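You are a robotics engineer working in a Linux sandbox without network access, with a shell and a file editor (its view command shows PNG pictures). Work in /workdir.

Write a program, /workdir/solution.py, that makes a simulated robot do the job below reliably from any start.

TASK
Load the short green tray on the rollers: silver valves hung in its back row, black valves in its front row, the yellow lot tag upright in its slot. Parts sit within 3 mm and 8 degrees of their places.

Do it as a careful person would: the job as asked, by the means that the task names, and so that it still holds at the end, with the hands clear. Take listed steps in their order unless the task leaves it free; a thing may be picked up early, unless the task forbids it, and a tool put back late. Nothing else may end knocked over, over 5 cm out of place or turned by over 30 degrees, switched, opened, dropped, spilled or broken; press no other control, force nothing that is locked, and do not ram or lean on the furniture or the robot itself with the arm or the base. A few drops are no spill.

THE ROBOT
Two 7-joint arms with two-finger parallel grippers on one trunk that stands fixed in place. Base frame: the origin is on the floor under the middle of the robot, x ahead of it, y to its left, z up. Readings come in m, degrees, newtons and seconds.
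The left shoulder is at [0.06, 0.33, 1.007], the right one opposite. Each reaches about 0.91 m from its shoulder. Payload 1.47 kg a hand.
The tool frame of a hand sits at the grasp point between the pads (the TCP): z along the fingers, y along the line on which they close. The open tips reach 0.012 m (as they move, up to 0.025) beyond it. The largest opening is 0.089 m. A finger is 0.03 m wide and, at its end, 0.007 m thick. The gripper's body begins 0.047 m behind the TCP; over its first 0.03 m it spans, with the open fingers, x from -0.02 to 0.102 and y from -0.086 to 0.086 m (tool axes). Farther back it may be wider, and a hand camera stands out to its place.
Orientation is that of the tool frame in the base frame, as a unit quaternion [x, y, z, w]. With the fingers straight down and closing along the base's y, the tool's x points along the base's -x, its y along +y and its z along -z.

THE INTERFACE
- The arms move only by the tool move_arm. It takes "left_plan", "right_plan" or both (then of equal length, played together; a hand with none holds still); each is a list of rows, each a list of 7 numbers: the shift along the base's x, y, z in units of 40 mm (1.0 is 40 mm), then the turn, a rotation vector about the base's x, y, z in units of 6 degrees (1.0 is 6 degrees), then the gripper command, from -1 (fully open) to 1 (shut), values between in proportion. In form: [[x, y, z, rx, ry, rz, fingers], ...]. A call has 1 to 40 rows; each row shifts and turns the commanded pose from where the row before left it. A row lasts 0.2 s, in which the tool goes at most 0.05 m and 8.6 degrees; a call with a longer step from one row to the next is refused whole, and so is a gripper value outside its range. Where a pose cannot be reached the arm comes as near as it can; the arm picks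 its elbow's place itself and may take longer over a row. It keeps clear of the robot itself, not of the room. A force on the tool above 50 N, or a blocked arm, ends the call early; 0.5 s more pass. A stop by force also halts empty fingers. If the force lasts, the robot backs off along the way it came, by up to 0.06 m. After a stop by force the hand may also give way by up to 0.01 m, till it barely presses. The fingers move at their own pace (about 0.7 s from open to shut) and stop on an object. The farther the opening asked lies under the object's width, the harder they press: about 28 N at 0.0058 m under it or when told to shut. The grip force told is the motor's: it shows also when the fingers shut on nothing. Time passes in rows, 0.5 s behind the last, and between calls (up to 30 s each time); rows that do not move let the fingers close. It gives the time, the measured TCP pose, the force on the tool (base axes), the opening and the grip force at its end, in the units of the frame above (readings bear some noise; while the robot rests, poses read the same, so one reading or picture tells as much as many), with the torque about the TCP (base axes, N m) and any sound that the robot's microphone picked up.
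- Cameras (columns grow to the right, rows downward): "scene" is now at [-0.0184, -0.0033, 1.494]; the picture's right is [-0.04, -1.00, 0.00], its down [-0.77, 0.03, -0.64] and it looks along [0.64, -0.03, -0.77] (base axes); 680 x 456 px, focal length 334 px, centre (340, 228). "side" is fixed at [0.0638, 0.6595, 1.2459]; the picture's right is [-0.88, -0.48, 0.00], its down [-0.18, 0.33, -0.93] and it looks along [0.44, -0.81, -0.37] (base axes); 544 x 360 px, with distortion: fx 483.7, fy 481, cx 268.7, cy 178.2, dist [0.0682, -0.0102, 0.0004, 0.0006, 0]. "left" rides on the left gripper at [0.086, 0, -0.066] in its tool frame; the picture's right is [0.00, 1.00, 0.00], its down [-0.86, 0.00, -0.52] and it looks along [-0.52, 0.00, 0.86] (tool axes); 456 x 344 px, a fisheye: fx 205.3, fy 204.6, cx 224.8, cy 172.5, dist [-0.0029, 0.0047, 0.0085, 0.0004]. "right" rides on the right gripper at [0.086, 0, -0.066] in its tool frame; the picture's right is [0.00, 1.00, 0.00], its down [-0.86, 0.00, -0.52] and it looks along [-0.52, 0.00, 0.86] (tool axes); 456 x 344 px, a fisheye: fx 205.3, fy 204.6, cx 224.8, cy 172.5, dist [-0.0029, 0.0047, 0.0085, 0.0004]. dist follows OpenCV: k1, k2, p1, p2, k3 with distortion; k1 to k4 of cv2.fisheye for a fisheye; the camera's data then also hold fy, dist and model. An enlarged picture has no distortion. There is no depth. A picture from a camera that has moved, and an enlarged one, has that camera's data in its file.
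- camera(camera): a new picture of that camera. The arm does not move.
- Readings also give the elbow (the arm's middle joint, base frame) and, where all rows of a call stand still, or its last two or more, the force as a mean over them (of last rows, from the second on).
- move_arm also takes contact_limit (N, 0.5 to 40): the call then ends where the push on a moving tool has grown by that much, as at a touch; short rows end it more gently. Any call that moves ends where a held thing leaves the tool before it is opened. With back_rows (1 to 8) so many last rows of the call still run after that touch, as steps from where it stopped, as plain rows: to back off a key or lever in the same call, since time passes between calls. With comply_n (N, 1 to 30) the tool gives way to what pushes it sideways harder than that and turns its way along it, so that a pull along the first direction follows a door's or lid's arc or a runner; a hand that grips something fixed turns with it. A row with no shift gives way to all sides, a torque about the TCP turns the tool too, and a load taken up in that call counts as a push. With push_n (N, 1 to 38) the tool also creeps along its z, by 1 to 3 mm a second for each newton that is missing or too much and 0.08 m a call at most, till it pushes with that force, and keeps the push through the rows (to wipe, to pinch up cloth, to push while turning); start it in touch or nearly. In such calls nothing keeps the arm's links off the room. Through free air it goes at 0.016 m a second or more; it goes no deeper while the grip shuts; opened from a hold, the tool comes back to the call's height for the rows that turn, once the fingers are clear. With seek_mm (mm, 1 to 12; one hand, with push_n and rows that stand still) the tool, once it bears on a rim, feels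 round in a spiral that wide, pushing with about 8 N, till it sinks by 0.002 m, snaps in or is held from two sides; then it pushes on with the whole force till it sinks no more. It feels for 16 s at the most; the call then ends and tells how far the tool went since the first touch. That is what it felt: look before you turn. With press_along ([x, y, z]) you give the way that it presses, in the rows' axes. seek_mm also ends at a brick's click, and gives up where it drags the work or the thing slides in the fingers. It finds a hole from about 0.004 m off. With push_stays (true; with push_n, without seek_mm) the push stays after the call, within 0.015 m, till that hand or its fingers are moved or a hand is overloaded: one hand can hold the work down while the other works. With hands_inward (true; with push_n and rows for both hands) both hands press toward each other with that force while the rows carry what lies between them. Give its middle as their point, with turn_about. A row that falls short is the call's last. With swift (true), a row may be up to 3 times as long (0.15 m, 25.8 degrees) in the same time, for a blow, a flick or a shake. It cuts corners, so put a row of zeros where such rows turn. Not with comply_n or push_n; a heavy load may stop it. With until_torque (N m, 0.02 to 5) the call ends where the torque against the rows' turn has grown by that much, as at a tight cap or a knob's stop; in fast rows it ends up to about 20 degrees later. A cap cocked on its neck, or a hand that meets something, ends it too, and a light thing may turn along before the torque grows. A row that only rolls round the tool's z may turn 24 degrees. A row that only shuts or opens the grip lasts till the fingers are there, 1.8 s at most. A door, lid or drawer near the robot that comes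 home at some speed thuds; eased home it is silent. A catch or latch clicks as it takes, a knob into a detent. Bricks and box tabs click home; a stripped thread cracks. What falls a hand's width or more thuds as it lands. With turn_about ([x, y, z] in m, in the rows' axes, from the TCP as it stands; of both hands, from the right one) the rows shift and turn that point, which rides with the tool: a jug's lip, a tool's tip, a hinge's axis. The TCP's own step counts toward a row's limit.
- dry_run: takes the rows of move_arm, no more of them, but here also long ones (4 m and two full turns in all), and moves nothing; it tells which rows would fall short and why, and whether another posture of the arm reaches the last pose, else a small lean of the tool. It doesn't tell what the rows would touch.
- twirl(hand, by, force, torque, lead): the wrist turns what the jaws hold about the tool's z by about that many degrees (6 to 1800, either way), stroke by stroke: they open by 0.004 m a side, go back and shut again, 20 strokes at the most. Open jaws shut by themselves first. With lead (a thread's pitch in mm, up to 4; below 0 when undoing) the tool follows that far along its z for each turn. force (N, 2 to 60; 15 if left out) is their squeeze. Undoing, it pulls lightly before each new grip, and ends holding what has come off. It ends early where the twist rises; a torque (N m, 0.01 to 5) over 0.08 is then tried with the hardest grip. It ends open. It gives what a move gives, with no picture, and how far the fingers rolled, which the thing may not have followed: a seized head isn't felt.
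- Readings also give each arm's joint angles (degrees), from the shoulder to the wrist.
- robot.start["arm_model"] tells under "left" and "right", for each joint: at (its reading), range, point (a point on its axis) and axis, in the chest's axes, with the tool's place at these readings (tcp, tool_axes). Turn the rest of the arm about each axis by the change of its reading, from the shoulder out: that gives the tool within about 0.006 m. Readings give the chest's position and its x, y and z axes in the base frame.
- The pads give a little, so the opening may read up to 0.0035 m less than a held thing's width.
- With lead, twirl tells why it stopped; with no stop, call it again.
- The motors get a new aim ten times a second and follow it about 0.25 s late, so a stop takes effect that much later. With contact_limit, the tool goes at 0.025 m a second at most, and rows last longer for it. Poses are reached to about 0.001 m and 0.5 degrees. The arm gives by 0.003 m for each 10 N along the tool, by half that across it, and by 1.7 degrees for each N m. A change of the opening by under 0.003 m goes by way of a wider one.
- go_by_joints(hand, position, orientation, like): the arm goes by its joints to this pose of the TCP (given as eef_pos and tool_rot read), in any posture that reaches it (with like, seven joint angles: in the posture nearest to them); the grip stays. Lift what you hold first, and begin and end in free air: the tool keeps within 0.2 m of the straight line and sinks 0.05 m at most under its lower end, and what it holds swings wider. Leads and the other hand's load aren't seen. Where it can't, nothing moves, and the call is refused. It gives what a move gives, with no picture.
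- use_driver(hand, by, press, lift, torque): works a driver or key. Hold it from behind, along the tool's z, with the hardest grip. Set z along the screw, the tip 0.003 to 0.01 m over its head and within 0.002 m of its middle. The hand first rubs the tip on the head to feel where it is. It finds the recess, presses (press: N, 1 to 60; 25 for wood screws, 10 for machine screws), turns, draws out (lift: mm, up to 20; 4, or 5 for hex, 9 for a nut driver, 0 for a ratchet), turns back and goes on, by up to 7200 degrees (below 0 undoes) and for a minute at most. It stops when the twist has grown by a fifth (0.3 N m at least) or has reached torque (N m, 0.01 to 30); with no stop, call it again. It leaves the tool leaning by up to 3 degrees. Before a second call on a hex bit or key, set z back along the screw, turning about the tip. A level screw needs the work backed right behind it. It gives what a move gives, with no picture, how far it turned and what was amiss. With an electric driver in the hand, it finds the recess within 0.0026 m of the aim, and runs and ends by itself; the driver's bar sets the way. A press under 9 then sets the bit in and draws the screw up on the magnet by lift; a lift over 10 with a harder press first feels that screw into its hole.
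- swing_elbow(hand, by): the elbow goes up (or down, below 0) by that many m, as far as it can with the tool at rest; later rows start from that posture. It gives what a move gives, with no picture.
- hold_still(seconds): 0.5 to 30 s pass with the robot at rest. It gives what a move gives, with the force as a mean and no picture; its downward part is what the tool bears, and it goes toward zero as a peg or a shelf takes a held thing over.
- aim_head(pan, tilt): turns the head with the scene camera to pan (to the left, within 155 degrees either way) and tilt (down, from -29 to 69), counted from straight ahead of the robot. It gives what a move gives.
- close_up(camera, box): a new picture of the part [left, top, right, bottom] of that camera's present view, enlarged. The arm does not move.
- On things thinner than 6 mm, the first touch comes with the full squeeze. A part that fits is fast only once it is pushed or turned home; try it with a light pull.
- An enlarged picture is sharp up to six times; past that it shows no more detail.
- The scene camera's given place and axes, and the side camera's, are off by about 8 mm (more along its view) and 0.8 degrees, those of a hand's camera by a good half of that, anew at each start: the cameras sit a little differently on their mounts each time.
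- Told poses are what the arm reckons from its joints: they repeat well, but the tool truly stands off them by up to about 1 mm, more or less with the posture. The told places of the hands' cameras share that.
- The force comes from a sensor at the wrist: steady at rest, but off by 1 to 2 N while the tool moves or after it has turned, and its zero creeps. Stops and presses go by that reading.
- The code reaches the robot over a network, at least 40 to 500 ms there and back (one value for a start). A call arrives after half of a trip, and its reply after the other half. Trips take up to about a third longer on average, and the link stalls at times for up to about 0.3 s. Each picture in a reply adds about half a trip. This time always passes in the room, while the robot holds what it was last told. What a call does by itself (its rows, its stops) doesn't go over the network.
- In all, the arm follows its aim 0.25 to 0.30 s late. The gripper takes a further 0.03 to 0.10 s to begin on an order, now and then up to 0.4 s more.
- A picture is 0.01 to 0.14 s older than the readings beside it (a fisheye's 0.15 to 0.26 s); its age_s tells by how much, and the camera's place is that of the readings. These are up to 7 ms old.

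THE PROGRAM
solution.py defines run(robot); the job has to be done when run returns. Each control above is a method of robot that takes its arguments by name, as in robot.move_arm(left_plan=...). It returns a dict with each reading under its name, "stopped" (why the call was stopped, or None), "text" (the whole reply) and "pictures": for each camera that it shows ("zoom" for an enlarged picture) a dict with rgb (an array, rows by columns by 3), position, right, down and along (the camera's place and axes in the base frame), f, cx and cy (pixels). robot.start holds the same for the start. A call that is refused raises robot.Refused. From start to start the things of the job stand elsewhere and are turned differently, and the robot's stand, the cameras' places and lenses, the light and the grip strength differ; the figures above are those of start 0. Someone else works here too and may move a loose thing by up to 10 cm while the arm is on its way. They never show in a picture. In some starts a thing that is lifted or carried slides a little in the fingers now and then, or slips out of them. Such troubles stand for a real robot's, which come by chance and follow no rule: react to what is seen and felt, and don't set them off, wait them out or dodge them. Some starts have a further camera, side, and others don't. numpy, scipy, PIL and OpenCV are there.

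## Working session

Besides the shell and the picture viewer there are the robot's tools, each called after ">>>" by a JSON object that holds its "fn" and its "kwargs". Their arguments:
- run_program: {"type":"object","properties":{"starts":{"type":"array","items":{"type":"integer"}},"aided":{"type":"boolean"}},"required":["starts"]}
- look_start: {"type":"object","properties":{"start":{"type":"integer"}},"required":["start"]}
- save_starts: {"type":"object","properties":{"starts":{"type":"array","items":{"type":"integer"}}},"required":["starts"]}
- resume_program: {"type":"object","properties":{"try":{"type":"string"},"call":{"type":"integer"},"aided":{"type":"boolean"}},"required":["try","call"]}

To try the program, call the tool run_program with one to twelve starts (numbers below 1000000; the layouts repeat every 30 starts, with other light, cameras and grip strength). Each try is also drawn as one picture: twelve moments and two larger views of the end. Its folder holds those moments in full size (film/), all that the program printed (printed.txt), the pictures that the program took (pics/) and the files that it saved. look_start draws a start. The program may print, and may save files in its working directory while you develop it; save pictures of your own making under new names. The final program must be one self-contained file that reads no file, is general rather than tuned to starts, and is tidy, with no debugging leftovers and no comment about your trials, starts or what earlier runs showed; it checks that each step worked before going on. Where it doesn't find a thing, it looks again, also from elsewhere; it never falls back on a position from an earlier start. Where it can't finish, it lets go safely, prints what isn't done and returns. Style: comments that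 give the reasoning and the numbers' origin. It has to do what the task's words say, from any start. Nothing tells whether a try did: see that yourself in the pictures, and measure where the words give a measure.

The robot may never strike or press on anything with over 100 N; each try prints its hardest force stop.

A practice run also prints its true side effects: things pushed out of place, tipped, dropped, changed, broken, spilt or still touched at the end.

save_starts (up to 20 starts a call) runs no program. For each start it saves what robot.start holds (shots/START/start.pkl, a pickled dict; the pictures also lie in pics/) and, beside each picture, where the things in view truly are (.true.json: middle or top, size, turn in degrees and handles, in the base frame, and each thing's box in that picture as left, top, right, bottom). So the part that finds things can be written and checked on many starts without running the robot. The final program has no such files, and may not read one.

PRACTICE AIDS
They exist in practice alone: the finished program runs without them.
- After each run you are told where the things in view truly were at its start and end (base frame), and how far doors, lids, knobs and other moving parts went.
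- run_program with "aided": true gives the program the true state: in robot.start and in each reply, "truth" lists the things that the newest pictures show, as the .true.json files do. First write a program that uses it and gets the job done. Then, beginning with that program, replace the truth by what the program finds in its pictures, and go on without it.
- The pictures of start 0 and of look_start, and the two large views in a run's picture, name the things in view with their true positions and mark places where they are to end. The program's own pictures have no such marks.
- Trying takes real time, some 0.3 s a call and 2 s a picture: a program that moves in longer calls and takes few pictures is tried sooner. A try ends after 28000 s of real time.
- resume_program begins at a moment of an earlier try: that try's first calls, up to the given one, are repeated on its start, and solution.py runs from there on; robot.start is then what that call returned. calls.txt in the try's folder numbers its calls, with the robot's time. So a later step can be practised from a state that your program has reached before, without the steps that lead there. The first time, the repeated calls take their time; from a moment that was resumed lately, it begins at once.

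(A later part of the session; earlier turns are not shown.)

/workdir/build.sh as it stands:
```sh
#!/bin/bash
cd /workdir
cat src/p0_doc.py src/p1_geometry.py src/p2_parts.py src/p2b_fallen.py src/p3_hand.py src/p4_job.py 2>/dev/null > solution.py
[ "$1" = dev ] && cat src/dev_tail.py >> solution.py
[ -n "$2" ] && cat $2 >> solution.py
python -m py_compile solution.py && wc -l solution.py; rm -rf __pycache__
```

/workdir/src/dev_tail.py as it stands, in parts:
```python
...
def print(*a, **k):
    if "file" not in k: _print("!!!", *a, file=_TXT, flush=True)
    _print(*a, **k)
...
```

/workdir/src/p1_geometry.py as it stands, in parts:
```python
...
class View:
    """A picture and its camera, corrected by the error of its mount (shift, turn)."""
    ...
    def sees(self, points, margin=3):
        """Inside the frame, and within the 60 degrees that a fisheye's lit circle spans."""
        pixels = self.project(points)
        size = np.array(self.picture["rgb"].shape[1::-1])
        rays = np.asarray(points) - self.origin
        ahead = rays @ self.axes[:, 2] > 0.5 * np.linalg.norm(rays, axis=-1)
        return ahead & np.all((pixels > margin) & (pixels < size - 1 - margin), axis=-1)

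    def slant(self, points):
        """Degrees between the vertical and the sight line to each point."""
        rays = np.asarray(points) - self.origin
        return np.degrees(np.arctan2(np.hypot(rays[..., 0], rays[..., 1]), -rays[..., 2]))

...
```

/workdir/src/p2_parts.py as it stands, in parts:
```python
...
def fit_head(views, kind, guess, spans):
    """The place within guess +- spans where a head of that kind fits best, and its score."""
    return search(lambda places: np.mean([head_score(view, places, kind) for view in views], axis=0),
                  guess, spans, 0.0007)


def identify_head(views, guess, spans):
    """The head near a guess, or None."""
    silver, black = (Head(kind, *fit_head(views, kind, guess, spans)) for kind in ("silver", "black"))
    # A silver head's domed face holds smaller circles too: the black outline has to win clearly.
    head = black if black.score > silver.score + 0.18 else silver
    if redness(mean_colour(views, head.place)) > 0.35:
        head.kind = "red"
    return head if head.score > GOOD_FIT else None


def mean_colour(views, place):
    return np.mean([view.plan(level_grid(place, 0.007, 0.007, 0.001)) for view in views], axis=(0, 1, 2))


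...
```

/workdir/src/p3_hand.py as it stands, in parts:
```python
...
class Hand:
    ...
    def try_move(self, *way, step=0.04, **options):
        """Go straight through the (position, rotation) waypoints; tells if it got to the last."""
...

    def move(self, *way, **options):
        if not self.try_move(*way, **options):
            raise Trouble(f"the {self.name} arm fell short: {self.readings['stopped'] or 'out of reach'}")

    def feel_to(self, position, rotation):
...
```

>>> {"fn": "run_program", "kwargs": {"starts": [0,3,7,10], "aided": true}}

```text
start 0: the program ran to its end; ended at 454 s after 242 calls; force stops 0; side effects: none; picture: runs/007_start0/film.png
truly, at the start (base frame, m): silver inlet valve middle [0.482, 0.277, 0.834], turned -180.0 degrees; black exhaust valve middle [0.482, 0.225, 0.834], turned -180.0 degrees; black exhaust valve middle [0.482, 0.173, 0.834], turned -180.0 degrees; silver inlet valve middle [0.482, 0.121, 0.834], turned -180.0 degrees; silver inlet valve middle [0.547, 0.199, 0.834], turned -180.0 degrees; black exhaust valve middle [0.547, 0.147, 0.834], turned -180.0 degrees; black exhaust valve middle [0.482, -0.299, 0.834], turned -180.0 degrees; silver inlet valve middle [0.482, -0.351, 0.834], turned -180.0 degrees; silver inlet valve middle [0.482, -0.403, 0.834], turned -180.0 degrees; black exhaust valve middle [0.547, -0.325, 0.834], turned -180.0 degrees; black exhaust valve middle [0.547, -0.377, 0.834], turned -180.0 degrees; silver inlet valve middle [0.547, -0.429, 0.834], turned -180.0 degrees; yellow lot tag middle [0.6, -0.375, 0.822], turned -90.0 degrees; short green tray middle [0.537, -0.087, 0.835], turned -90.0 degrees; red reject valve middle [0.547, 0.251,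 0.834], turned -180.0 degrees; valve carrier middle [0.53, 0.201, 0.798], turned -90.0 degrees
truly, at the end (base frame, m): silver inlet valve middle [0.587, -0.054, 0.837], turned 142.0 degrees; black exhaust valve middle [0.47, -0.077, 0.835], turned 150.0 degrees; black exhaust valve middle [0.47, -0.03, 0.835], turned 144.0 degrees; silver inlet valve middle [0.587, 0.041, 0.837], turned 143.0 degrees; silver inlet valve middle [0.587, -0.007, 0.837], turned 147.0 degrees; black exhaust valve middle [0.47, 0.017, 0.835], turned 142.0 degrees; black exhaust valve middle [0.472, -0.218, 0.835], turned -137.0 degrees; silver inlet valve middle [0.588, -0.194, 0.837], turned -125.0 degrees; silver inlet valve middle [0.588, -0.148, 0.837], turned -128.0 degrees; black exhaust valve middle [0.471, -0.171, 0.835], turned -127.0 degrees; black exhaust valve middle [0.472, -0.124, 0.835], turned -124.0 degrees; silver inlet valve middle [0.587, -0.1, 0.837], turned -123.0 degrees; yellow lot tag middle [0.627, -0.089, 0.902], turned -90.0 degrees; red reject valve middle [0.482, -0.456, 0.834], turned -180.0 degrees; red reject valve middle [0.547, 0.249, 0.834], turned -180.0 degrees; valve carrier middle [0.53, -0.377, 0.798], turned -90.0 degrees
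truly, parts that move: eighth track roller turns from 0 (shut) to 360 (open) degrees: -0 at the start, -6.9 to -0 on the way, -5.4 at the end; ninth track roller turns from 0 (shut) to 360 (open) degrees: -0 at the start, -6.9 to -0 on the way, -6.9 at the end; seventh track roller turns from 0 (shut) to 360 (open) degrees: -0 at the start, -6.9 to -0 on the way, -5.4 at the end; sixth track roller turns from 0 (shut) to 360 (open) degrees: -0 at the start, -5.9 to -0 on the way, -5.4 at the end; fifth track roller turns from 0 (shut) to 360 (open) degrees: -0 at the start, -4.9 to -0 on the way, -4.8 at the end; fourth track roller turns from 0 (shut) to 360 (open) degrees: -0 at the start, -4.9 to -0 on the way, -4.9 at the end; third track roller turns from 0 (shut) to 360 (open) degrees: -0 at the start, -4.9 to -0 on the way, -4.9 at the end; eleventh track roller turns from 0 (shut) to 360 (open) degrees: -0 at the start, -5.5 to -0 on the way, -5.4 at the end
Not in place: 2 black valve(s).

start 3: the program ran to its end; ended at 358 s after 229 calls; force stops 0; side effects: none; picture: runs/007_start3/film.png
truly, at the start (base frame, m): silver inlet valve middle [0.332, 0.227, 0.834], turned -180.0 degrees; black exhaust valve middle [0.332, 0.175, 0.834], turned -180.0 degrees; black exhaust valve middle [0.332, 0.123, 0.834], turned -180.0 degrees; silver inlet valve middle [0.332, 0.071, 0.834], turned -180.0 degrees; silver inlet valve middle [0.397, 0.149, 0.834], turned -180.0 degrees; black exhaust valve middle [0.397, 0.097, 0.834], turned -180.0 degrees; black exhaust valve middle [0.332, -0.349, 0.834], turned -180.0 degrees; silver inlet valve middle [0.332, -0.401, 0.834], turned -180.0 degrees; silver inlet valve middle [0.332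, -0.453, 0.834], turned -180.0 degrees; black exhaust valve middle [0.397, -0.375, 0.834], turned -180.0 degrees; black exhaust valve middle [0.397, -0.427, 0.834], turned -180.0 degrees; silver inlet valve middle [0.397, -0.479, 0.834], turned -180.0 degrees; yellow lot tag middle [0.45, -0.425, 0.822], turned -90.0 degrees; red reject valve middle [0.332, -0.505, 0.834], turned -180.0 degrees; short green tray middle [0.388, -0.137, 0.835], turned -90.0 degrees; red reject valve middle [0.397, 0.201, 0.834], turned -180.0 degrees
truly, at the end (base frame, m): silver inlet valve middle [0.437, -0.101, 0.837], turned 145.0 degrees; black exhaust valve middle [0.322, -0.123, 0.835], turned 163.0 degrees; black exhaust valve middle [0.322, -0.077, 0.835], turned 173.0 degrees; silver inlet valve middle [0.437, -0.007, 0.837], turned 164.0 degrees; silver inlet valve middle [0.437, -0.054, 0.837], turned 162.0 degrees; black exhaust valve middle [0.321, -0.03, 0.835], turned 174.0 degrees; black exhaust valve middle [0.322, -0.265, 0.835], turned -124.0 degrees; silver inlet valve middle [0.438, -0.242, 0.837], turned -124.0 degrees; silver inlet valve middle [0.438, -0.194, 0.837], turned -99.0 degrees; black exhaust valve middle [0.322, -0.218, 0.835], turned -124.0 degrees; black exhaust valve middle [0.322, -0.17, 0.835], turned -115.0 degrees; silver inlet valve middle [0.437, -0.147, 0.837], turned -99.0 degrees; yellow lot tag middle [0.477, -0.135, 0.902], turned -89.0 degrees; red reject valve middle [0.332, -0.507, 0.834], turned -180.0 degrees; red reject valve middle [0.397, 0.198, 0.834], turned -180.0 degrees; valve carrier middle [0.379, -0.427, 0.798], turned -90.0 degrees
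truly, parts that move: eighth track roller turns from 0 (shut) to 360 (open) degrees: -0 at the start, -5.9 to 4.4 on the way, 4.4 at the end; ninth track roller turns from 0 (shut) to 360 (open) degrees: -0 at the start, -1.9 to 2.4 on the way, 2.4 at the end; seventh track roller turns from 0 (shut) to 360 (open) degrees: -0 at the start, -6.1 to 4.3 on the way, 4.3 at the end; sixth track roller turns from 0 (shut) to 360 (open) degrees: -0 at the start, -5.9 to 4.4 on the way, 4.4 at the end; fourth track roller turns from 0 (shut) to 360 (open) degrees: -0 at the start, -8.4 to -0 on the way, -8.4 at the end; third track roller turns from 0 (shut) to 360 (open) degrees: -0 at the start, -8.3 to -0 on the way, -8.3 at the end; eleventh track roller turns from 0 (shut) to 360 (open) degrees: -0 at the start, -10.7 to -0 on the way, -10.7 at the end; twelfth track roller turns from 0 (shut) to 360 (open) degrees: -0 at the start, -6.3 to -0 on the way, -6.3 at the end
The tray is loaded.

start 7: the program ran to its end; ended at 381 s after 229 calls; force stops 0; side effects: none; picture: runs/007_start7/film.png
truly, at the start (base frame, m): silver inlet valve middle [0.282, 0.327, 0.834], turned -180.0 degrees; black exhaust valve middle [0.282, 0.275, 0.834], turned -180.0 degrees; black exhaust valve middle [0.282, 0.223, 0.834], turned -180.0 degrees; silver inlet valve middle [0.282, 0.171, 0.834], turned -180.0 degrees; silver inlet valve middle [0.347, 0.249, 0.834], turned -180.0 degrees; black exhaust valve middle [0.347, 0.197, 0.834], turned -180.0 degrees; black exhaust valve middle [0.282, -0.249, 0.834], turned -180.0 degrees; silver inlet valve middle [0.282, -0.301, 0.834], turned -180.0 degrees; silver inlet valve middle [0.282, -0.353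, 0.834], turned -180.0 degrees; black exhaust valve middle [0.347, -0.275, 0.834], turned -180.0 degrees; black exhaust valve middle [0.347, -0.327, 0.834], turned -180.0 degrees; silver inlet valve middle [0.347, -0.379, 0.834], turned -180.0 degrees; yellow lot tag middle [0.4, -0.325, 0.822], turned -90.0 degrees; leaflet middle [0.602, -0.037, 0.989], turned -90.0 degrees; short green tray middle [0.337, -0.037, 0.835], turned -90.0 degrees; red reject valve middle [0.282, -0.405, 0.834], turned -180.0 degrees
truly, at the end (base frame, m): silver inlet valve middle [0.389, -0.003, 0.837], turned 124.0 degrees; black exhaust valve middle [0.273, -0.027, 0.835], turned 149.0 degrees; black exhaust valve middle [0.271, 0.021, 0.835], turned 152.0 degrees; silver inlet valve middle [0.389, 0.091, 0.837], turned 170.0 degrees; silver inlet valve middle [0.389, 0.044, 0.837], turned 146.0 degrees; black exhaust valve middle [0.271, 0.068, 0.835], turned 151.0 degrees; black exhaust valve middle [0.272, -0.167, 0.835], turned -143.0 degrees; silver inlet valve middle [0.388, -0.143, 0.837], turned -143.0 degrees; silver inlet valve middle [0.389, -0.097, 0.837], turned -124.0 degrees; black exhaust valve middle [0.273, -0.121, 0.835], turned -145.0 degrees; black exhaust valve middle [0.273, -0.073, 0.835], turned -125.0 degrees; silver inlet valve middle [0.389, -0.049, 0.837], turned -124.0 degrees; yellow lot tag middle [0.428, -0.038, 0.902], turned -90.0 degrees; red reject valve middle [0.347, 0.299, 0.834], turned -180.0 degrees; red reject valve middle [0.282, -0.407, 0.834], turned -180.0 degrees; valve carrier middle [0.33, -0.327, 0.798], turned -90.0 degrees
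truly, parts that move: seventh track roller turns from 0 (shut) to 360 (open) degrees: -0 at the start, -2.8 to 3.8 on the way, -2.8 at the end; eighth track roller turns from 0 (shut) to 360 (open) degrees: -0 at the start, -2.9 to 3.8 on the way, -2.9 at the end; ninth track roller turns from 0 (shut) to 360 (open) degrees: -0 at the start, -1 to 3.5 on the way, -1 at the end; sixth track roller turns from 0 (shut) to 360 (open) degrees: -0 at the start, -2.9 to 3.3 on the way, -2.9 at the end; fourth track roller turns from 0 (shut) to 360 (open) degrees: -0 at the start, -7.5 to 0.1 on the way, -7.5 at the end; third track roller turns from 0 (shut) to 360 (open) degrees: -0 at the start, -7.5 to -0 on the way, -7.5 at the end; eleventh track roller turns from 0 (shut) to 360 (open) degrees: -0 at the start, -8.5 to -0 on the way, -8.5 at the end; twelfth track roller turns from 0 (shut) to 360 (open) degrees: -0 at the start, -4.9 to -0 on the way, -4.9 at the end
The tray is loaded.

start 10: the program ran to its end; ended at 423 s after 255 calls; force stops 0; side effects: none; picture: runs/007_start10/film.png
truly, at the start (base frame, m): silver inlet valve middle [0.332, 0.227, 0.834], turned -180.0 degrees; black exhaust valve middle [0.332, 0.175, 0.834], turned -180.0 degrees; black exhaust valve middle [0.332, 0.123, 0.834], turned -180.0 degrees; silver inlet valve middle [0.332, 0.071, 0.834], turned -180.0 degrees; silver inlet valve middle [0.397, 0.149, 0.834], turned -180.0 degrees; black exhaust valve middle [0.397, 0.097, 0.834], turned -180.0 degrees; black exhaust valve middle [0.332, -0.349, 0.834], turned -180.0 degrees; silver inlet valve middle [0.332, -0.401, 0.834], turned -180.0 degrees; silver inlet valve middle [0.332, -0.453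, 0.834], turned -180.0 degrees; black exhaust valve middle [0.397, -0.375, 0.834], turned -180.0 degrees; black exhaust valve middle [0.397, -0.427, 0.834], turned -180.0 degrees; silver inlet valve middle [0.397, -0.479, 0.834], turned -180.0 degrees; yellow lot tag middle [0.45, -0.425, 0.822], turned -90.0 degrees; red reject valve middle [0.332, -0.505, 0.834], turned -180.0 degrees; short green tray middle [0.387, -0.137, 0.835], turned -90.0 degrees; leaflet middle [0.652, -0.137, 0.989], turned -90.0 degrees
truly, at the end (base frame, m): silver inlet valve middle [0.438, -0.103, 0.837], turned 145.0 degrees; black exhaust valve middle [0.322, -0.126, 0.835], turned 163.0 degrees; black exhaust valve middle [0.322, -0.08, 0.835], turned 170.0 degrees; silver inlet valve middle [0.437, -0.009, 0.837], turned 161.0 degrees; silver inlet valve middle [0.436, -0.055, 0.837], turned 159.0 degrees; black exhaust valve middle [0.321, -0.032, 0.835], turned 173.0 degrees; black exhaust valve middle [0.322, -0.266, 0.835], turned -127.0 degrees; silver inlet valve middle [0.437, -0.242, 0.837], turned -124.0 degrees; silver inlet valve middle [0.438, -0.196, 0.837], turned -101.0 degrees; black exhaust valve middle [0.323, -0.219, 0.835], turned -126.0 degrees; black exhaust valve middle [0.322, -0.172, 0.835], turned -124.0 degrees; silver inlet valve middle [0.438, -0.148, 0.837], turned -100.0 degrees; yellow lot tag middle [0.45, -0.427, 0.822], turned -90.0 degrees; red reject valve middle [0.332, -0.507, 0.834], turned -180.0 degrees; red reject valve middle [0.397, 0.2, 0.834], turned -180.0 degrees; valve carrier middle [0.38, 0.15, 0.798], turned -90.0 degrees
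truly, parts that move: eighth track roller turns from 0 (shut) to 360 (open) degrees: -0 at the start, -2.4 to 1.5 on the way, -0.9 at the end; seventh track roller turns from 0 (shut) to 360 (open) degrees: -0 at the start, -2.4 to 1.5 on the way, -0.9 at the end; ninth track roller turns from 0 (shut) to 360 (open) degrees: -0 at the start, -2.4 to 0.2 on the way, -0.9 at the end; sixth track roller turns from 0 (shut) to 360 (open) degrees: -0 at the start, -0 to 1.5 on the way, 1.5 at the end; fourth track roller turns from 0 (shut) to 360 (open) degrees: -0 at the start, -6.9 to -0 on the way, -6.9 at the end; third track roller turns from 0 (shut) to 360 (open) degrees: -0 at the start, -6.9 to -0 on the way, -6.9 at the end; eleventh track roller turns from 0 (shut) to 360 (open) degrees: -0 at the start, -5.3 to -0 on the way, -3.3 at the end; twelfth track roller turns from 0 (shut) to 360 (open) degrees: -0 at the start, -5.3 to -0 on the way, -5.3 at the end
Trying again, as the black part left the fingers.
Trying again, as the tag part left the fingers.
Giving up, as the right arm fell short: out of reach.
Not in place: 1 black valve(s), the lot tag.
```

```bash
cd /workdir && grep -n '!!!' -B14 -A8 runs/007_start10/dev.txt | cut -c1-330
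```

```text
272-190 hang_valve/release/grip move l 324.2 [ 0.3222 -0.0806  0.9078] [-1  0 -1] F [0.3, -0.2, 0.1] gap 0.0328 j [  52    7    6  119    0   54 -123] ez 1.292 ('bla', [0, 0, 73], 2) 
273-191 hang_valve/release/rise_to move l 325.6 [ 0.3217 -0.0808  0.9519] [-1  0 -1] F [0.1, -0.1, 0.0] gap 0.0328 j [  51    4    6  115    0   61 -123] ez 1.2963 ('bla', [-1, 1, 117], 2) 
274-192 check_seat move l 326.7 [ 0.3337 -0.0799  0.9737] [0 0 0] F [-0.1, 0.0, -0.3] gap 0.0328 j [  51    4    6  111   -1   65 -123] ez 1.2951 ('bla', [13, -1, 139], 2) 
275-193 check_seat close_up left log 50
276-   > shifted_tray [0.4, -0.3, -0.0]
277-   > fit_head black [0.3, -0.4, 0.0] 0.92
278-194 pick_valve move l 329.5 [0.3624 0.1831 0.9552] [20  0  0] F [0.1, -0.2, -0.1] gap 0.0368 j [  38  -26  -11  143   -6   62 -129] ez 1.2931 
279-195 pick_valve close_up left log 51
280-   > fit_head black [1.4, -1.1, 0.0] 0.82
281-   > stem_direction [-4.4, 3.3, -94.3]
282-196 pick_valve/take move l 331.2 [0.3359 0.1703 0.9234] [20  2  3] F [0.0, 0.2, -0.1] gap 0.0368 j [  39  -24   -9  147   -4   61 -126] ez 1.2958 ('bla', [-1, -1, 90], 3) 
283-197 pick_valve/take/feel_to move l 333.5 [0.3359 0.1709 0.8893] [20  2  3] F [-0.2, -0.2, -0.1] gap 0.0368 j [  39  -21   -9  151   -4   54 -126] ez 1.2989 ('bla', [1, 1, 55], 3) 
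284-198 pick_valve/take/grip move l 334.6 [0.336  0.1708 0.8895] [20  2  3] F [-0.2, -0.3, 0.3] gap 0.0244 j [  39  -21   -9  151   -4   54 -126] ez 1.2989 ('bla', [1, 1, 56], 4) 
285-199 pick_valve/carry move l 336.9 [0.3379 0.1699 0.9868] [20  2  3] F [-0.1, 0.0, -0.1] gap 0.0 j [  39  -28   -8  139   -4   72 -126] ez 1.2899 ('bla', [3, 5, 153], 7) STOP stopped in row 8 (left hand): the held thing left the tool; the commanded pose is now the measured one
286:!!! Trying again, as the black part left the fingers.
287-200 inspect move l 339.0 [ 0.3845 -0.0446  1.0125] [10  0  0] F [0.1, 0.0, 0.1] gap 0.0888 j [  47    4    2  105    0   71 -121] ez 1.2961 
288-201 inspect camera left log 52
289-202 inspect move l 340.8 [ 0.3852 -0.1533  1.0138] [10  0  0] F [0.0, 0.3, 0.0] gap 0.0888 j [  52   22    6   81   -2   77 -113] ez 1.2611 
290-203 inspect camera left log 53
291-   > shifted_tray [-0.4, -0.9, 0.0]
292-   > fit_head silver [0.9, -0.7, -0.3] 0.96
293-   > fit_head black [-1.4, 1.4, 1.2] 0.89
294-   > fit_head silver [1.2, 0.0, 0.2] 0.95
--
396-   > fit_head black [-0.4, 0.5, -0.5] 0.94
397-   > fit_head silver [0.0, 2.1, -4.9] 0.71
398-   > fit_head black [-0.5, 0.7, 0.0] 0.95
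399-244 hand_for/use/park move l 406.2 [0.3596 0.2415 1.1505] [33  0  0] F [0.0, 0.2, -0.1] gap 0.0888 j [  28  -30   -7  114   -4   95 -126] ez 1.287 
400-245 load_tag/sight_tag move r 408.4 [ 0.4444 -0.4783  0.9397] [-90   5   0] F [-3.3, 0.3, 0.7] gap 0.022 j [  -7   -8  -16  130    3   60 -114] ez 1.3041 
401-246 load_tag/sight_tag close_up right log 69
402-   > fit_tag ([450.0, -427.7, 853.6], [6.2, -9.2, 0.0], 0.0)
403-247 load_tag/sight_tag move r 410.4 [ 0.4497 -0.4882  0.9407] [-90   5   0] F [-3.0, 0.2, 0.8] gap 0.022 j [  -7   -6  -16  128    3   60 -115] ez 1.3038 
404-248 load_tag/sight_tag close_up right log 70
405-   > fit_tag ([450.0, -428.0, 853.6], [0.0, -0.2, 0.0], 0.0)
406-249 load_tag/move_tag/take move r 412.6 [ 0.4507 -0.4271  0.8908] [-90   0   0] F [-3.1, 0.2, 0.6] gap 0.022 j [  -4   -7  -10  138   -1   49 -103] ez 1.304 ('yel', [0, -1, 69], 0) 
407-250 move_tag/take/feel_to move r 414.9 [ 0.4497 -0.4277  0.8569] [-90   0   0] F [-0.1, 0.2, 0.1] gap 0.022 j [  -4   -3  -11  140   -1   43 -104] ez 1.3021 ('yel', [1, 0, 35], 0) 
408-251 move_tag/take/grip move r 416.3 [ 0.45   -0.4277  0.857 ] [-90   0   0] F [-0.1, 0.0, 0.0] gap 0.004 j [  -3   -3  -11  140    0   43 -104] ez 1.3019 ('yel', [1, 0, 34], 0) 
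409-252 load_tag/move_tag/carry move r 418.2 [ 0.4514 -0.4283  0.9475] [-90   0   1] F [-0.3, 0.0, 1.9] gap 0.0 j [  -3  -12  -10  133   -3   58 -102] ez 1.3041 ('yel', [2, -3, 125], 0) STOP stopped in row 7 (right hand): the held thing left the tool; the commanded pose is now the measured one
410:!!! Trying again, as the tag part left the fingers.
411-253 load_tag/free_hand/rise_to move r 419.4 [ 0.4497 -0.4282  0.975 ] [-90   0   0] F [0.0, 0.2, -0.2] gap 0.0 j [  -3  -14  -10  130   -3   63 -102] ez 1.3041 ('yel', [2, -1, 153], 0) 
412:!!! Giving up, as the right arm fell short: out of reach.
413-254 free_hand/rise_to move r 420.5 [ 0.4498 -0.4281  0.9783] [-90   0   0] F [-0.1, 0.2, 0.0] gap 0.0 j [  -3  -14  -10  129   -3   64 -102] ez 1.3042 ('yel', [2, -1, 156], 0) 
414-255 use/park move r 422.6 [ 0.3602 -0.5182  1.1498] [-82   0   0] F [0.1, -0.1, -0.4] gap 0.0 j [  -7  -23  -19  108   -7   94 -122] ez 1.2961 
415:!!! Not in place: 1 black valve(s), the lot tag.
```

```bash
cd /workdir && tail -75 runs/007_start0/dev.txt | cut -c1-260
```

```text
   > fit_head black [-1.2, -0.3, 1.2] 0.85
   > fit_head silver [1.2, 1.2, -1.0] 0.97
   > fit_head black [-0.4, 0.2, 0.2] 0.9
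   > fit_head silver [1.9, -4.9, -3.8] 0.73
   > fit_head black [0.4, -1.8, -1.2] 0.9
   > fit_head silver [0.5, -2.3, -3.9] 0.58
   > fit_head black [-0.2, -0.9, -0.5] 0.94
   > fit_head silver [1.2, 0.9, -6.1] 0.63
   > fit_head black [0.0, -0.4, -1.0] 0.94
   > fit_head silver [0.5, 2.1, -5.4] 0.56
   > fit_head black [-0.3, 0.0, -0.5] 0.92
   > fit_head silver [0.5, 2.1, -4.2] 0.66
   > fit_head black [-0.5, -0.2, 0.2] 0.94
   > fit_head silver [0.7, 3.5, -4.7] 0.77
   > fit_head black [-0.2, 0.9, -1.4] 0.94
234 inspect move r 434.7 [ 0.5344 -0.1845  1.014 ] [-10   0   0] F [0.2, 0.6, 0.0] gap 0.0888 j [   3    4   14  105   -1   71 -152] ez 1.2961 
235 inspect camera right log 62
236 inspect move r 437.1 [ 0.5343 -0.0734  1.0139] [-10   0   0] F [0.1, 0.4, 0.2] gap 0.0888 j [  11   13   20   94   -4   74 -138] ez 1.2819 
237 inspect camera right log 63
   > shifted_tray [-0.1, 0.0, 0.0]
   > fit_head silver [0.7, 0.2, 2.1] 0.96
   > fit_head black [-0.7, 1.4, 3.5] 0.88
   > fit_head silver [1.2, 0.2, 1.7] 0.97
   > fit_head black [-0.3, 0.5, 3.0] 0.88
   > fit_head silver [-1.7, -0.4, 3.1] 0.95
   > fit_head black [-4.2, -1.2, 5.8] 0.89
   > fit_head silver [0.2, 0.3, 0.7] 0.98
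   > fit_head black [1.2, 1.4, -1.0] 0.91
   > fit_head silver [0.5, 0.9, 0.0] 0.96
   > fit_head black [-1.2, -0.5, 1.8] 0.85
   > fit_head silver [0.9, 1.1, -0.3] 0.96
   > fit_head black [-0.2, 0.3, 0.3] 0.9
   > fit_head silver [2.3, -4.7, -3.5] 0.71
   > fit_head black [0.5, -1.8, -1.4] 0.9
   > fit_head silver [1.4, -2.1, -3.7] 0.59
   > fit_head black [0.0, -0.9, -0.3] 0.93
   > fit_head silver [1.2, 0.4, -3.8] 0.62
   > fit_head black [0.2, -0.2, -0.9] 0.94
   > fit_head silver [1.2, 1.9, -4.2] 0.54
   > fit_head black [-0.3, 0.2, -0.2] 0.92
   > fit_head silver [0.7, 2.1, -3.9] 0.65
   > fit_head black [-0.5, -0.2, 0.5] 0.93
   > fit_head silver [0.7, 3.2, -3.8] 0.75
   > fit_head black [0.0, 0.9, -0.9] 0.94
238 inspect move r 443.7 [ 0.535  -0.1842  1.0138] [-10   0   0] F [0.3, 0.5, 0.1] gap 0.0888 j [   3    4   15  105   -1   71 -152] ez 1.296 
239 inspect camera right log 64
240 inspect move r 446.1 [ 0.5341 -0.0735  1.0136] [-10   0   0] F [0.1, 0.4, 0.0] gap 0.0888 j [  11   13   20   94   -5   74 -138] ez 1.2822 
241 inspect camera right log 65
   > shifted_tray [0.2, 0.0, 0.0]
   > fit_head silver [1.6, -0.5, 0.7] 0.96
   > fit_head black [0.4, 0.9, 1.9] 0.88
   > fit_head silver [1.0, -0.2, 1.4] 0.96
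   > fit_head black [-0.2, 0.0, 2.4] 0.84
   > fit_head silver [-1.2, -0.5, 2.8] 0.95
   > fit_head black [-4.0, -1.4, 5.6] 0.88
   > fit_head silver [0.7, 0.5, 0.0] 0.97
   > fit_head black [1.4, 1.4, -1.4] 0.89
   > fit_head silver [1.0, 1.0, -0.5] 0.96
   > fit_head black [-0.9, -0.4, 1.4] 0.87
   > fit_head silver [1.0, 1.1, -0.5] 0.96
   > fit_head black [0.0, 0.3, 0.2] 0.9
   > fit_head silver [2.5, -4.9, -3.5] 0.75
   > fit_head black [0.5, -2.1, -2.1] 0.9
   > fit_head silver [0.9, -2.3, -4.0] 0.57
   > fit_head black [0.0, -1.0, -0.7] 0.93
   > fit_head silver [1.4, 0.9, -6.3] 0.62
   > fit_head black [0.0, -0.4, -1.0] 0.94
   > fit_head silver [1.0, 1.9, -5.4] 0.54
   > fit_head black [-0.3, 0.0, -0.2] 0.91
   > fit_head silver [0.7, 2.3, -4.9] 0.66
   > fit_head black [-0.5, -0.2, 0.2] 0.94
   > fit_head silver [0.7, 3.5, -4.7] 0.76
   > fit_head black [-0.2, 1.0, -1.4] 0.94
242 use/park move r 453.7 [ 0.3605 -0.4687  1.1497] [-75   0   0] F [0.1, 0.3, 0.1] gap 0.0888 j [ -14  -26   -8  112   -3   94 -126] ez 1.293 
!!! Not in place: 2 black valve(s).
```

```bash
cd /workdir && cat tmp/lib.py tmp/lg.py && cat > tmp/sep.py <<'EOF'
import pickle,sys,glob,itertools
exec(open('tmp/lib.py').read())
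res={}
for run in sorted(glob.glob('runs/00[67]_*')):
    L=pickle.load(open(run+'/log.pkl','rb'))
    for tag,grp in itertools.groupby(L,key=lambda e:(e['tag'],e['cam'])):
        grp=list(grp)
        if tag[0] not in('survey','inspect'): continue
        if tag[0]=='inspect': grp=grp[:2]
        views=[View(e['pic'],e['mounts'][e['cam']]) for e in grp]
        T=grp[-1]['truth'] or []
        for t in T:
            if 'valve' not in t['name'] or 'carrier' in t['name']: continue
            c=np.array(t['centre']); kind=t['name'].split()[0]
            intray=abs(c[1]-grp[0]['tray'][0][1])<0.16
            if intray!=(tag[0]=='inspect'): continue
            g=c+[0,0,0.047]+([0.0018,-0.0018,0] if not intray else np.zeros(3))
            vs=[v for v in views if v.sees(g,15) and v.slant(g)<48]
            if len(vs)<2: continue
            sp=[0.004,0.004,0.007] if intray else [0.003,0.003,0]
            s=fit_head(vs,'silver',g,sp)[1]; b=fit_head(vs,'black',g,sp)[1]
            col=mean_colour(vs,g)
            res.setdefault((tag[0],kind),[]).append((s,b,b-s,col.mean()))
for k,v in sorted(res.items()):
    v=np.array(v); print(k,len(v),'min',v.min(0).round(2),'max',v.max(0).round(2))
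EOF
python tmp/sep.py
```

```text
import sys,glob,pickle,time
for f in ('p1_geometry','p2_parts'): exec(open(f'/workdir/src/{f}.py').read())
np.set_printoptions(precision=1,suppress=True,linewidth=170)
def toolpose(l):
    R=Rotation.from_quat(l['st'][l['cam']+'_tool_rot']); return l['pic']['position']-R.apply(CAMERA_IN_TOOL),R
import sys, pickle, cv2, numpy as np
# usage: lg.py out cols scale gamma run:tag[:slice] ...
out, cols, sc, gam = sys.argv[1], int(sys.argv[2]), float(sys.argv[3]), float(sys.argv[4])
import glob
ims=[]
for a in sys.argv[5:]:
    q=a.split(':'); 
    for d in sorted(glob.glob(f'/workdir/runs/{q[0]}*')):
        L=pickle.load(open(d+'/log.pkl','rb'))
        S=[(k,l) for k,l in enumerate(L) if l['tag'] in q[1].split(',')]
        if len(q)>2: S=[S[int(i)] for i in q[2].split(',') if int(i)<len(S)]
        for k,l in S:
            im=(255*(l['pic']['rgb'][...,::-1]/255.)**gam).astype(np.uint8)
            im=cv2.resize(im,None,fx=sc,fy=sc,interpolation=cv2.INTER_AREA if sc<1 else cv2.INTER_CUBIC)
            cv2.putText(im,f"{d.split('/')[-1]} {k} {l['tag']}",(3,12),0,0.4,(0,255,255),1); ims.append(im)
H=max(i.shape[0] for i in ims); W=max(i.shape[1] for i in ims)
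M=np.zeros(((len(ims)+cols-1)//cols*H,cols*W,3),np.uint8)
for k,i in enumerate(ims): M[k//cols*H:k//cols*H+i.shape[0],k%cols*W:k%cols*W+i.shape[1]]=i
cv2.imwrite(out,M)
('inspect', 'black') 71 min [ 0.5  0.9  0.1 70.6] max [  0.8   1.    0.4 184.5]
('inspect', 'silver') 75 min [ 0.9  0.8 -0.2 50.4] max [  1.    0.9  -0.1 216.4]
('survey', 'black') 69 min [ 0.2  0.3  0.  47.3] max [  0.4   0.8   0.5 140.3]
('survey', 'red') 56 min [ 0.5  0.6  0.  59.6] max [  0.7   0.8   0.2 138.5]
('survey', 'silver') 45 min [  0.8   0.7  -0.2 127.6] max [  0.9   0.9   0.1 253. ]
```

```bash
cd /workdir && sed -i 's/^for k,v in sorted(res.items()):/np.set_printoptions(precision=2)\nfor k,v in sorted(res.items()):/' tmp/sep.py && cat >> tmp/sep.py <<'EOF'
for k,v in sorted(res.items()):
    v=np.array(v); print(k,'silver pct',np.percentile(v[:,0],[0,5,50,95,100]),'black',np.percentile(v[:,1],[0,5,50,95,100]),'diff',np.percentile(v[:,2],[0,5,50,95,100]))
EOF
python tmp/sep.py
```

```text
('inspect', 'black') 71 min [ 0.54  0.87  0.14 70.62] max [  0.78   0.96   0.39 184.51]
('inspect', 'silver') 75 min [ 0.93  0.75 -0.18 50.44] max [  0.98   0.92  -0.05 216.44]
('survey', 'black') 69 min [ 0.18  0.27  0.02 47.28] max [  0.4    0.83   0.52 140.3 ]
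('survey', 'red') 56 min [ 0.46  0.64  0.   59.63] max [  0.73   0.83   0.24 138.49]
('survey', 'silver') 45 min [  0.76   0.66  -0.17 127.62] max [  0.93   0.9    0.08 252.99]
('inspect', 'black') silver pct [0.54 0.56 0.66 0.76 0.78] black [0.87 0.9  0.94 0.95 0.96] diff [0.14 0.17 0.28 0.37 0.39]
('inspect', 'silver') silver pct [0.93 0.94 0.95 0.97 0.98] black [0.75 0.78 0.85 0.91 0.92] diff [-0.18 -0.16 -0.11 -0.06 -0.05]
('survey', 'black') silver pct [0.18 0.22 0.31 0.38 0.4 ] black [0.27 0.61 0.71 0.79 0.83] diff [0.02 0.3  0.4  0.49 0.52]
('survey', 'red') silver pct [0.46 0.48 0.59 0.71 0.73] black [0.64 0.64 0.77 0.81 0.83] diff [0.   0.04 0.18 0.23 0.24]
('survey', 'silver') silver pct [0.76 0.79 0.86 0.92 0.93] black [0.66 0.72 0.85 0.89 0.9 ] diff [-0.17 -0.15 -0.02  0.08  0.08]
```

```bash
cd /workdir && python - <<'EOF'
import re
p='src/p2_parts.py'; s=open(p).read()
s=s.replace("black.score > silver.score + 0.18","black.score > silver.score + 0.11"); open(p,'w').write(s)
p='src/p3_hand.py'; s=open(p).read()
s=s.replace('''    def move(self, *way, **options):
        if not self.try_move(*way, **options):
            raise''','''    def move(self, *way, **options):
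        # After a stop the commanded pose is a few mm off the measured one: a second go mends that.
        if not self.try_move(*way, **options) and (self.readings["stopped"] or not self.try_move(way[-1])):
            raise''')
open(p,'w').write(s)
EOF
./build.sh dev
```

```text
1069 solution.py
```

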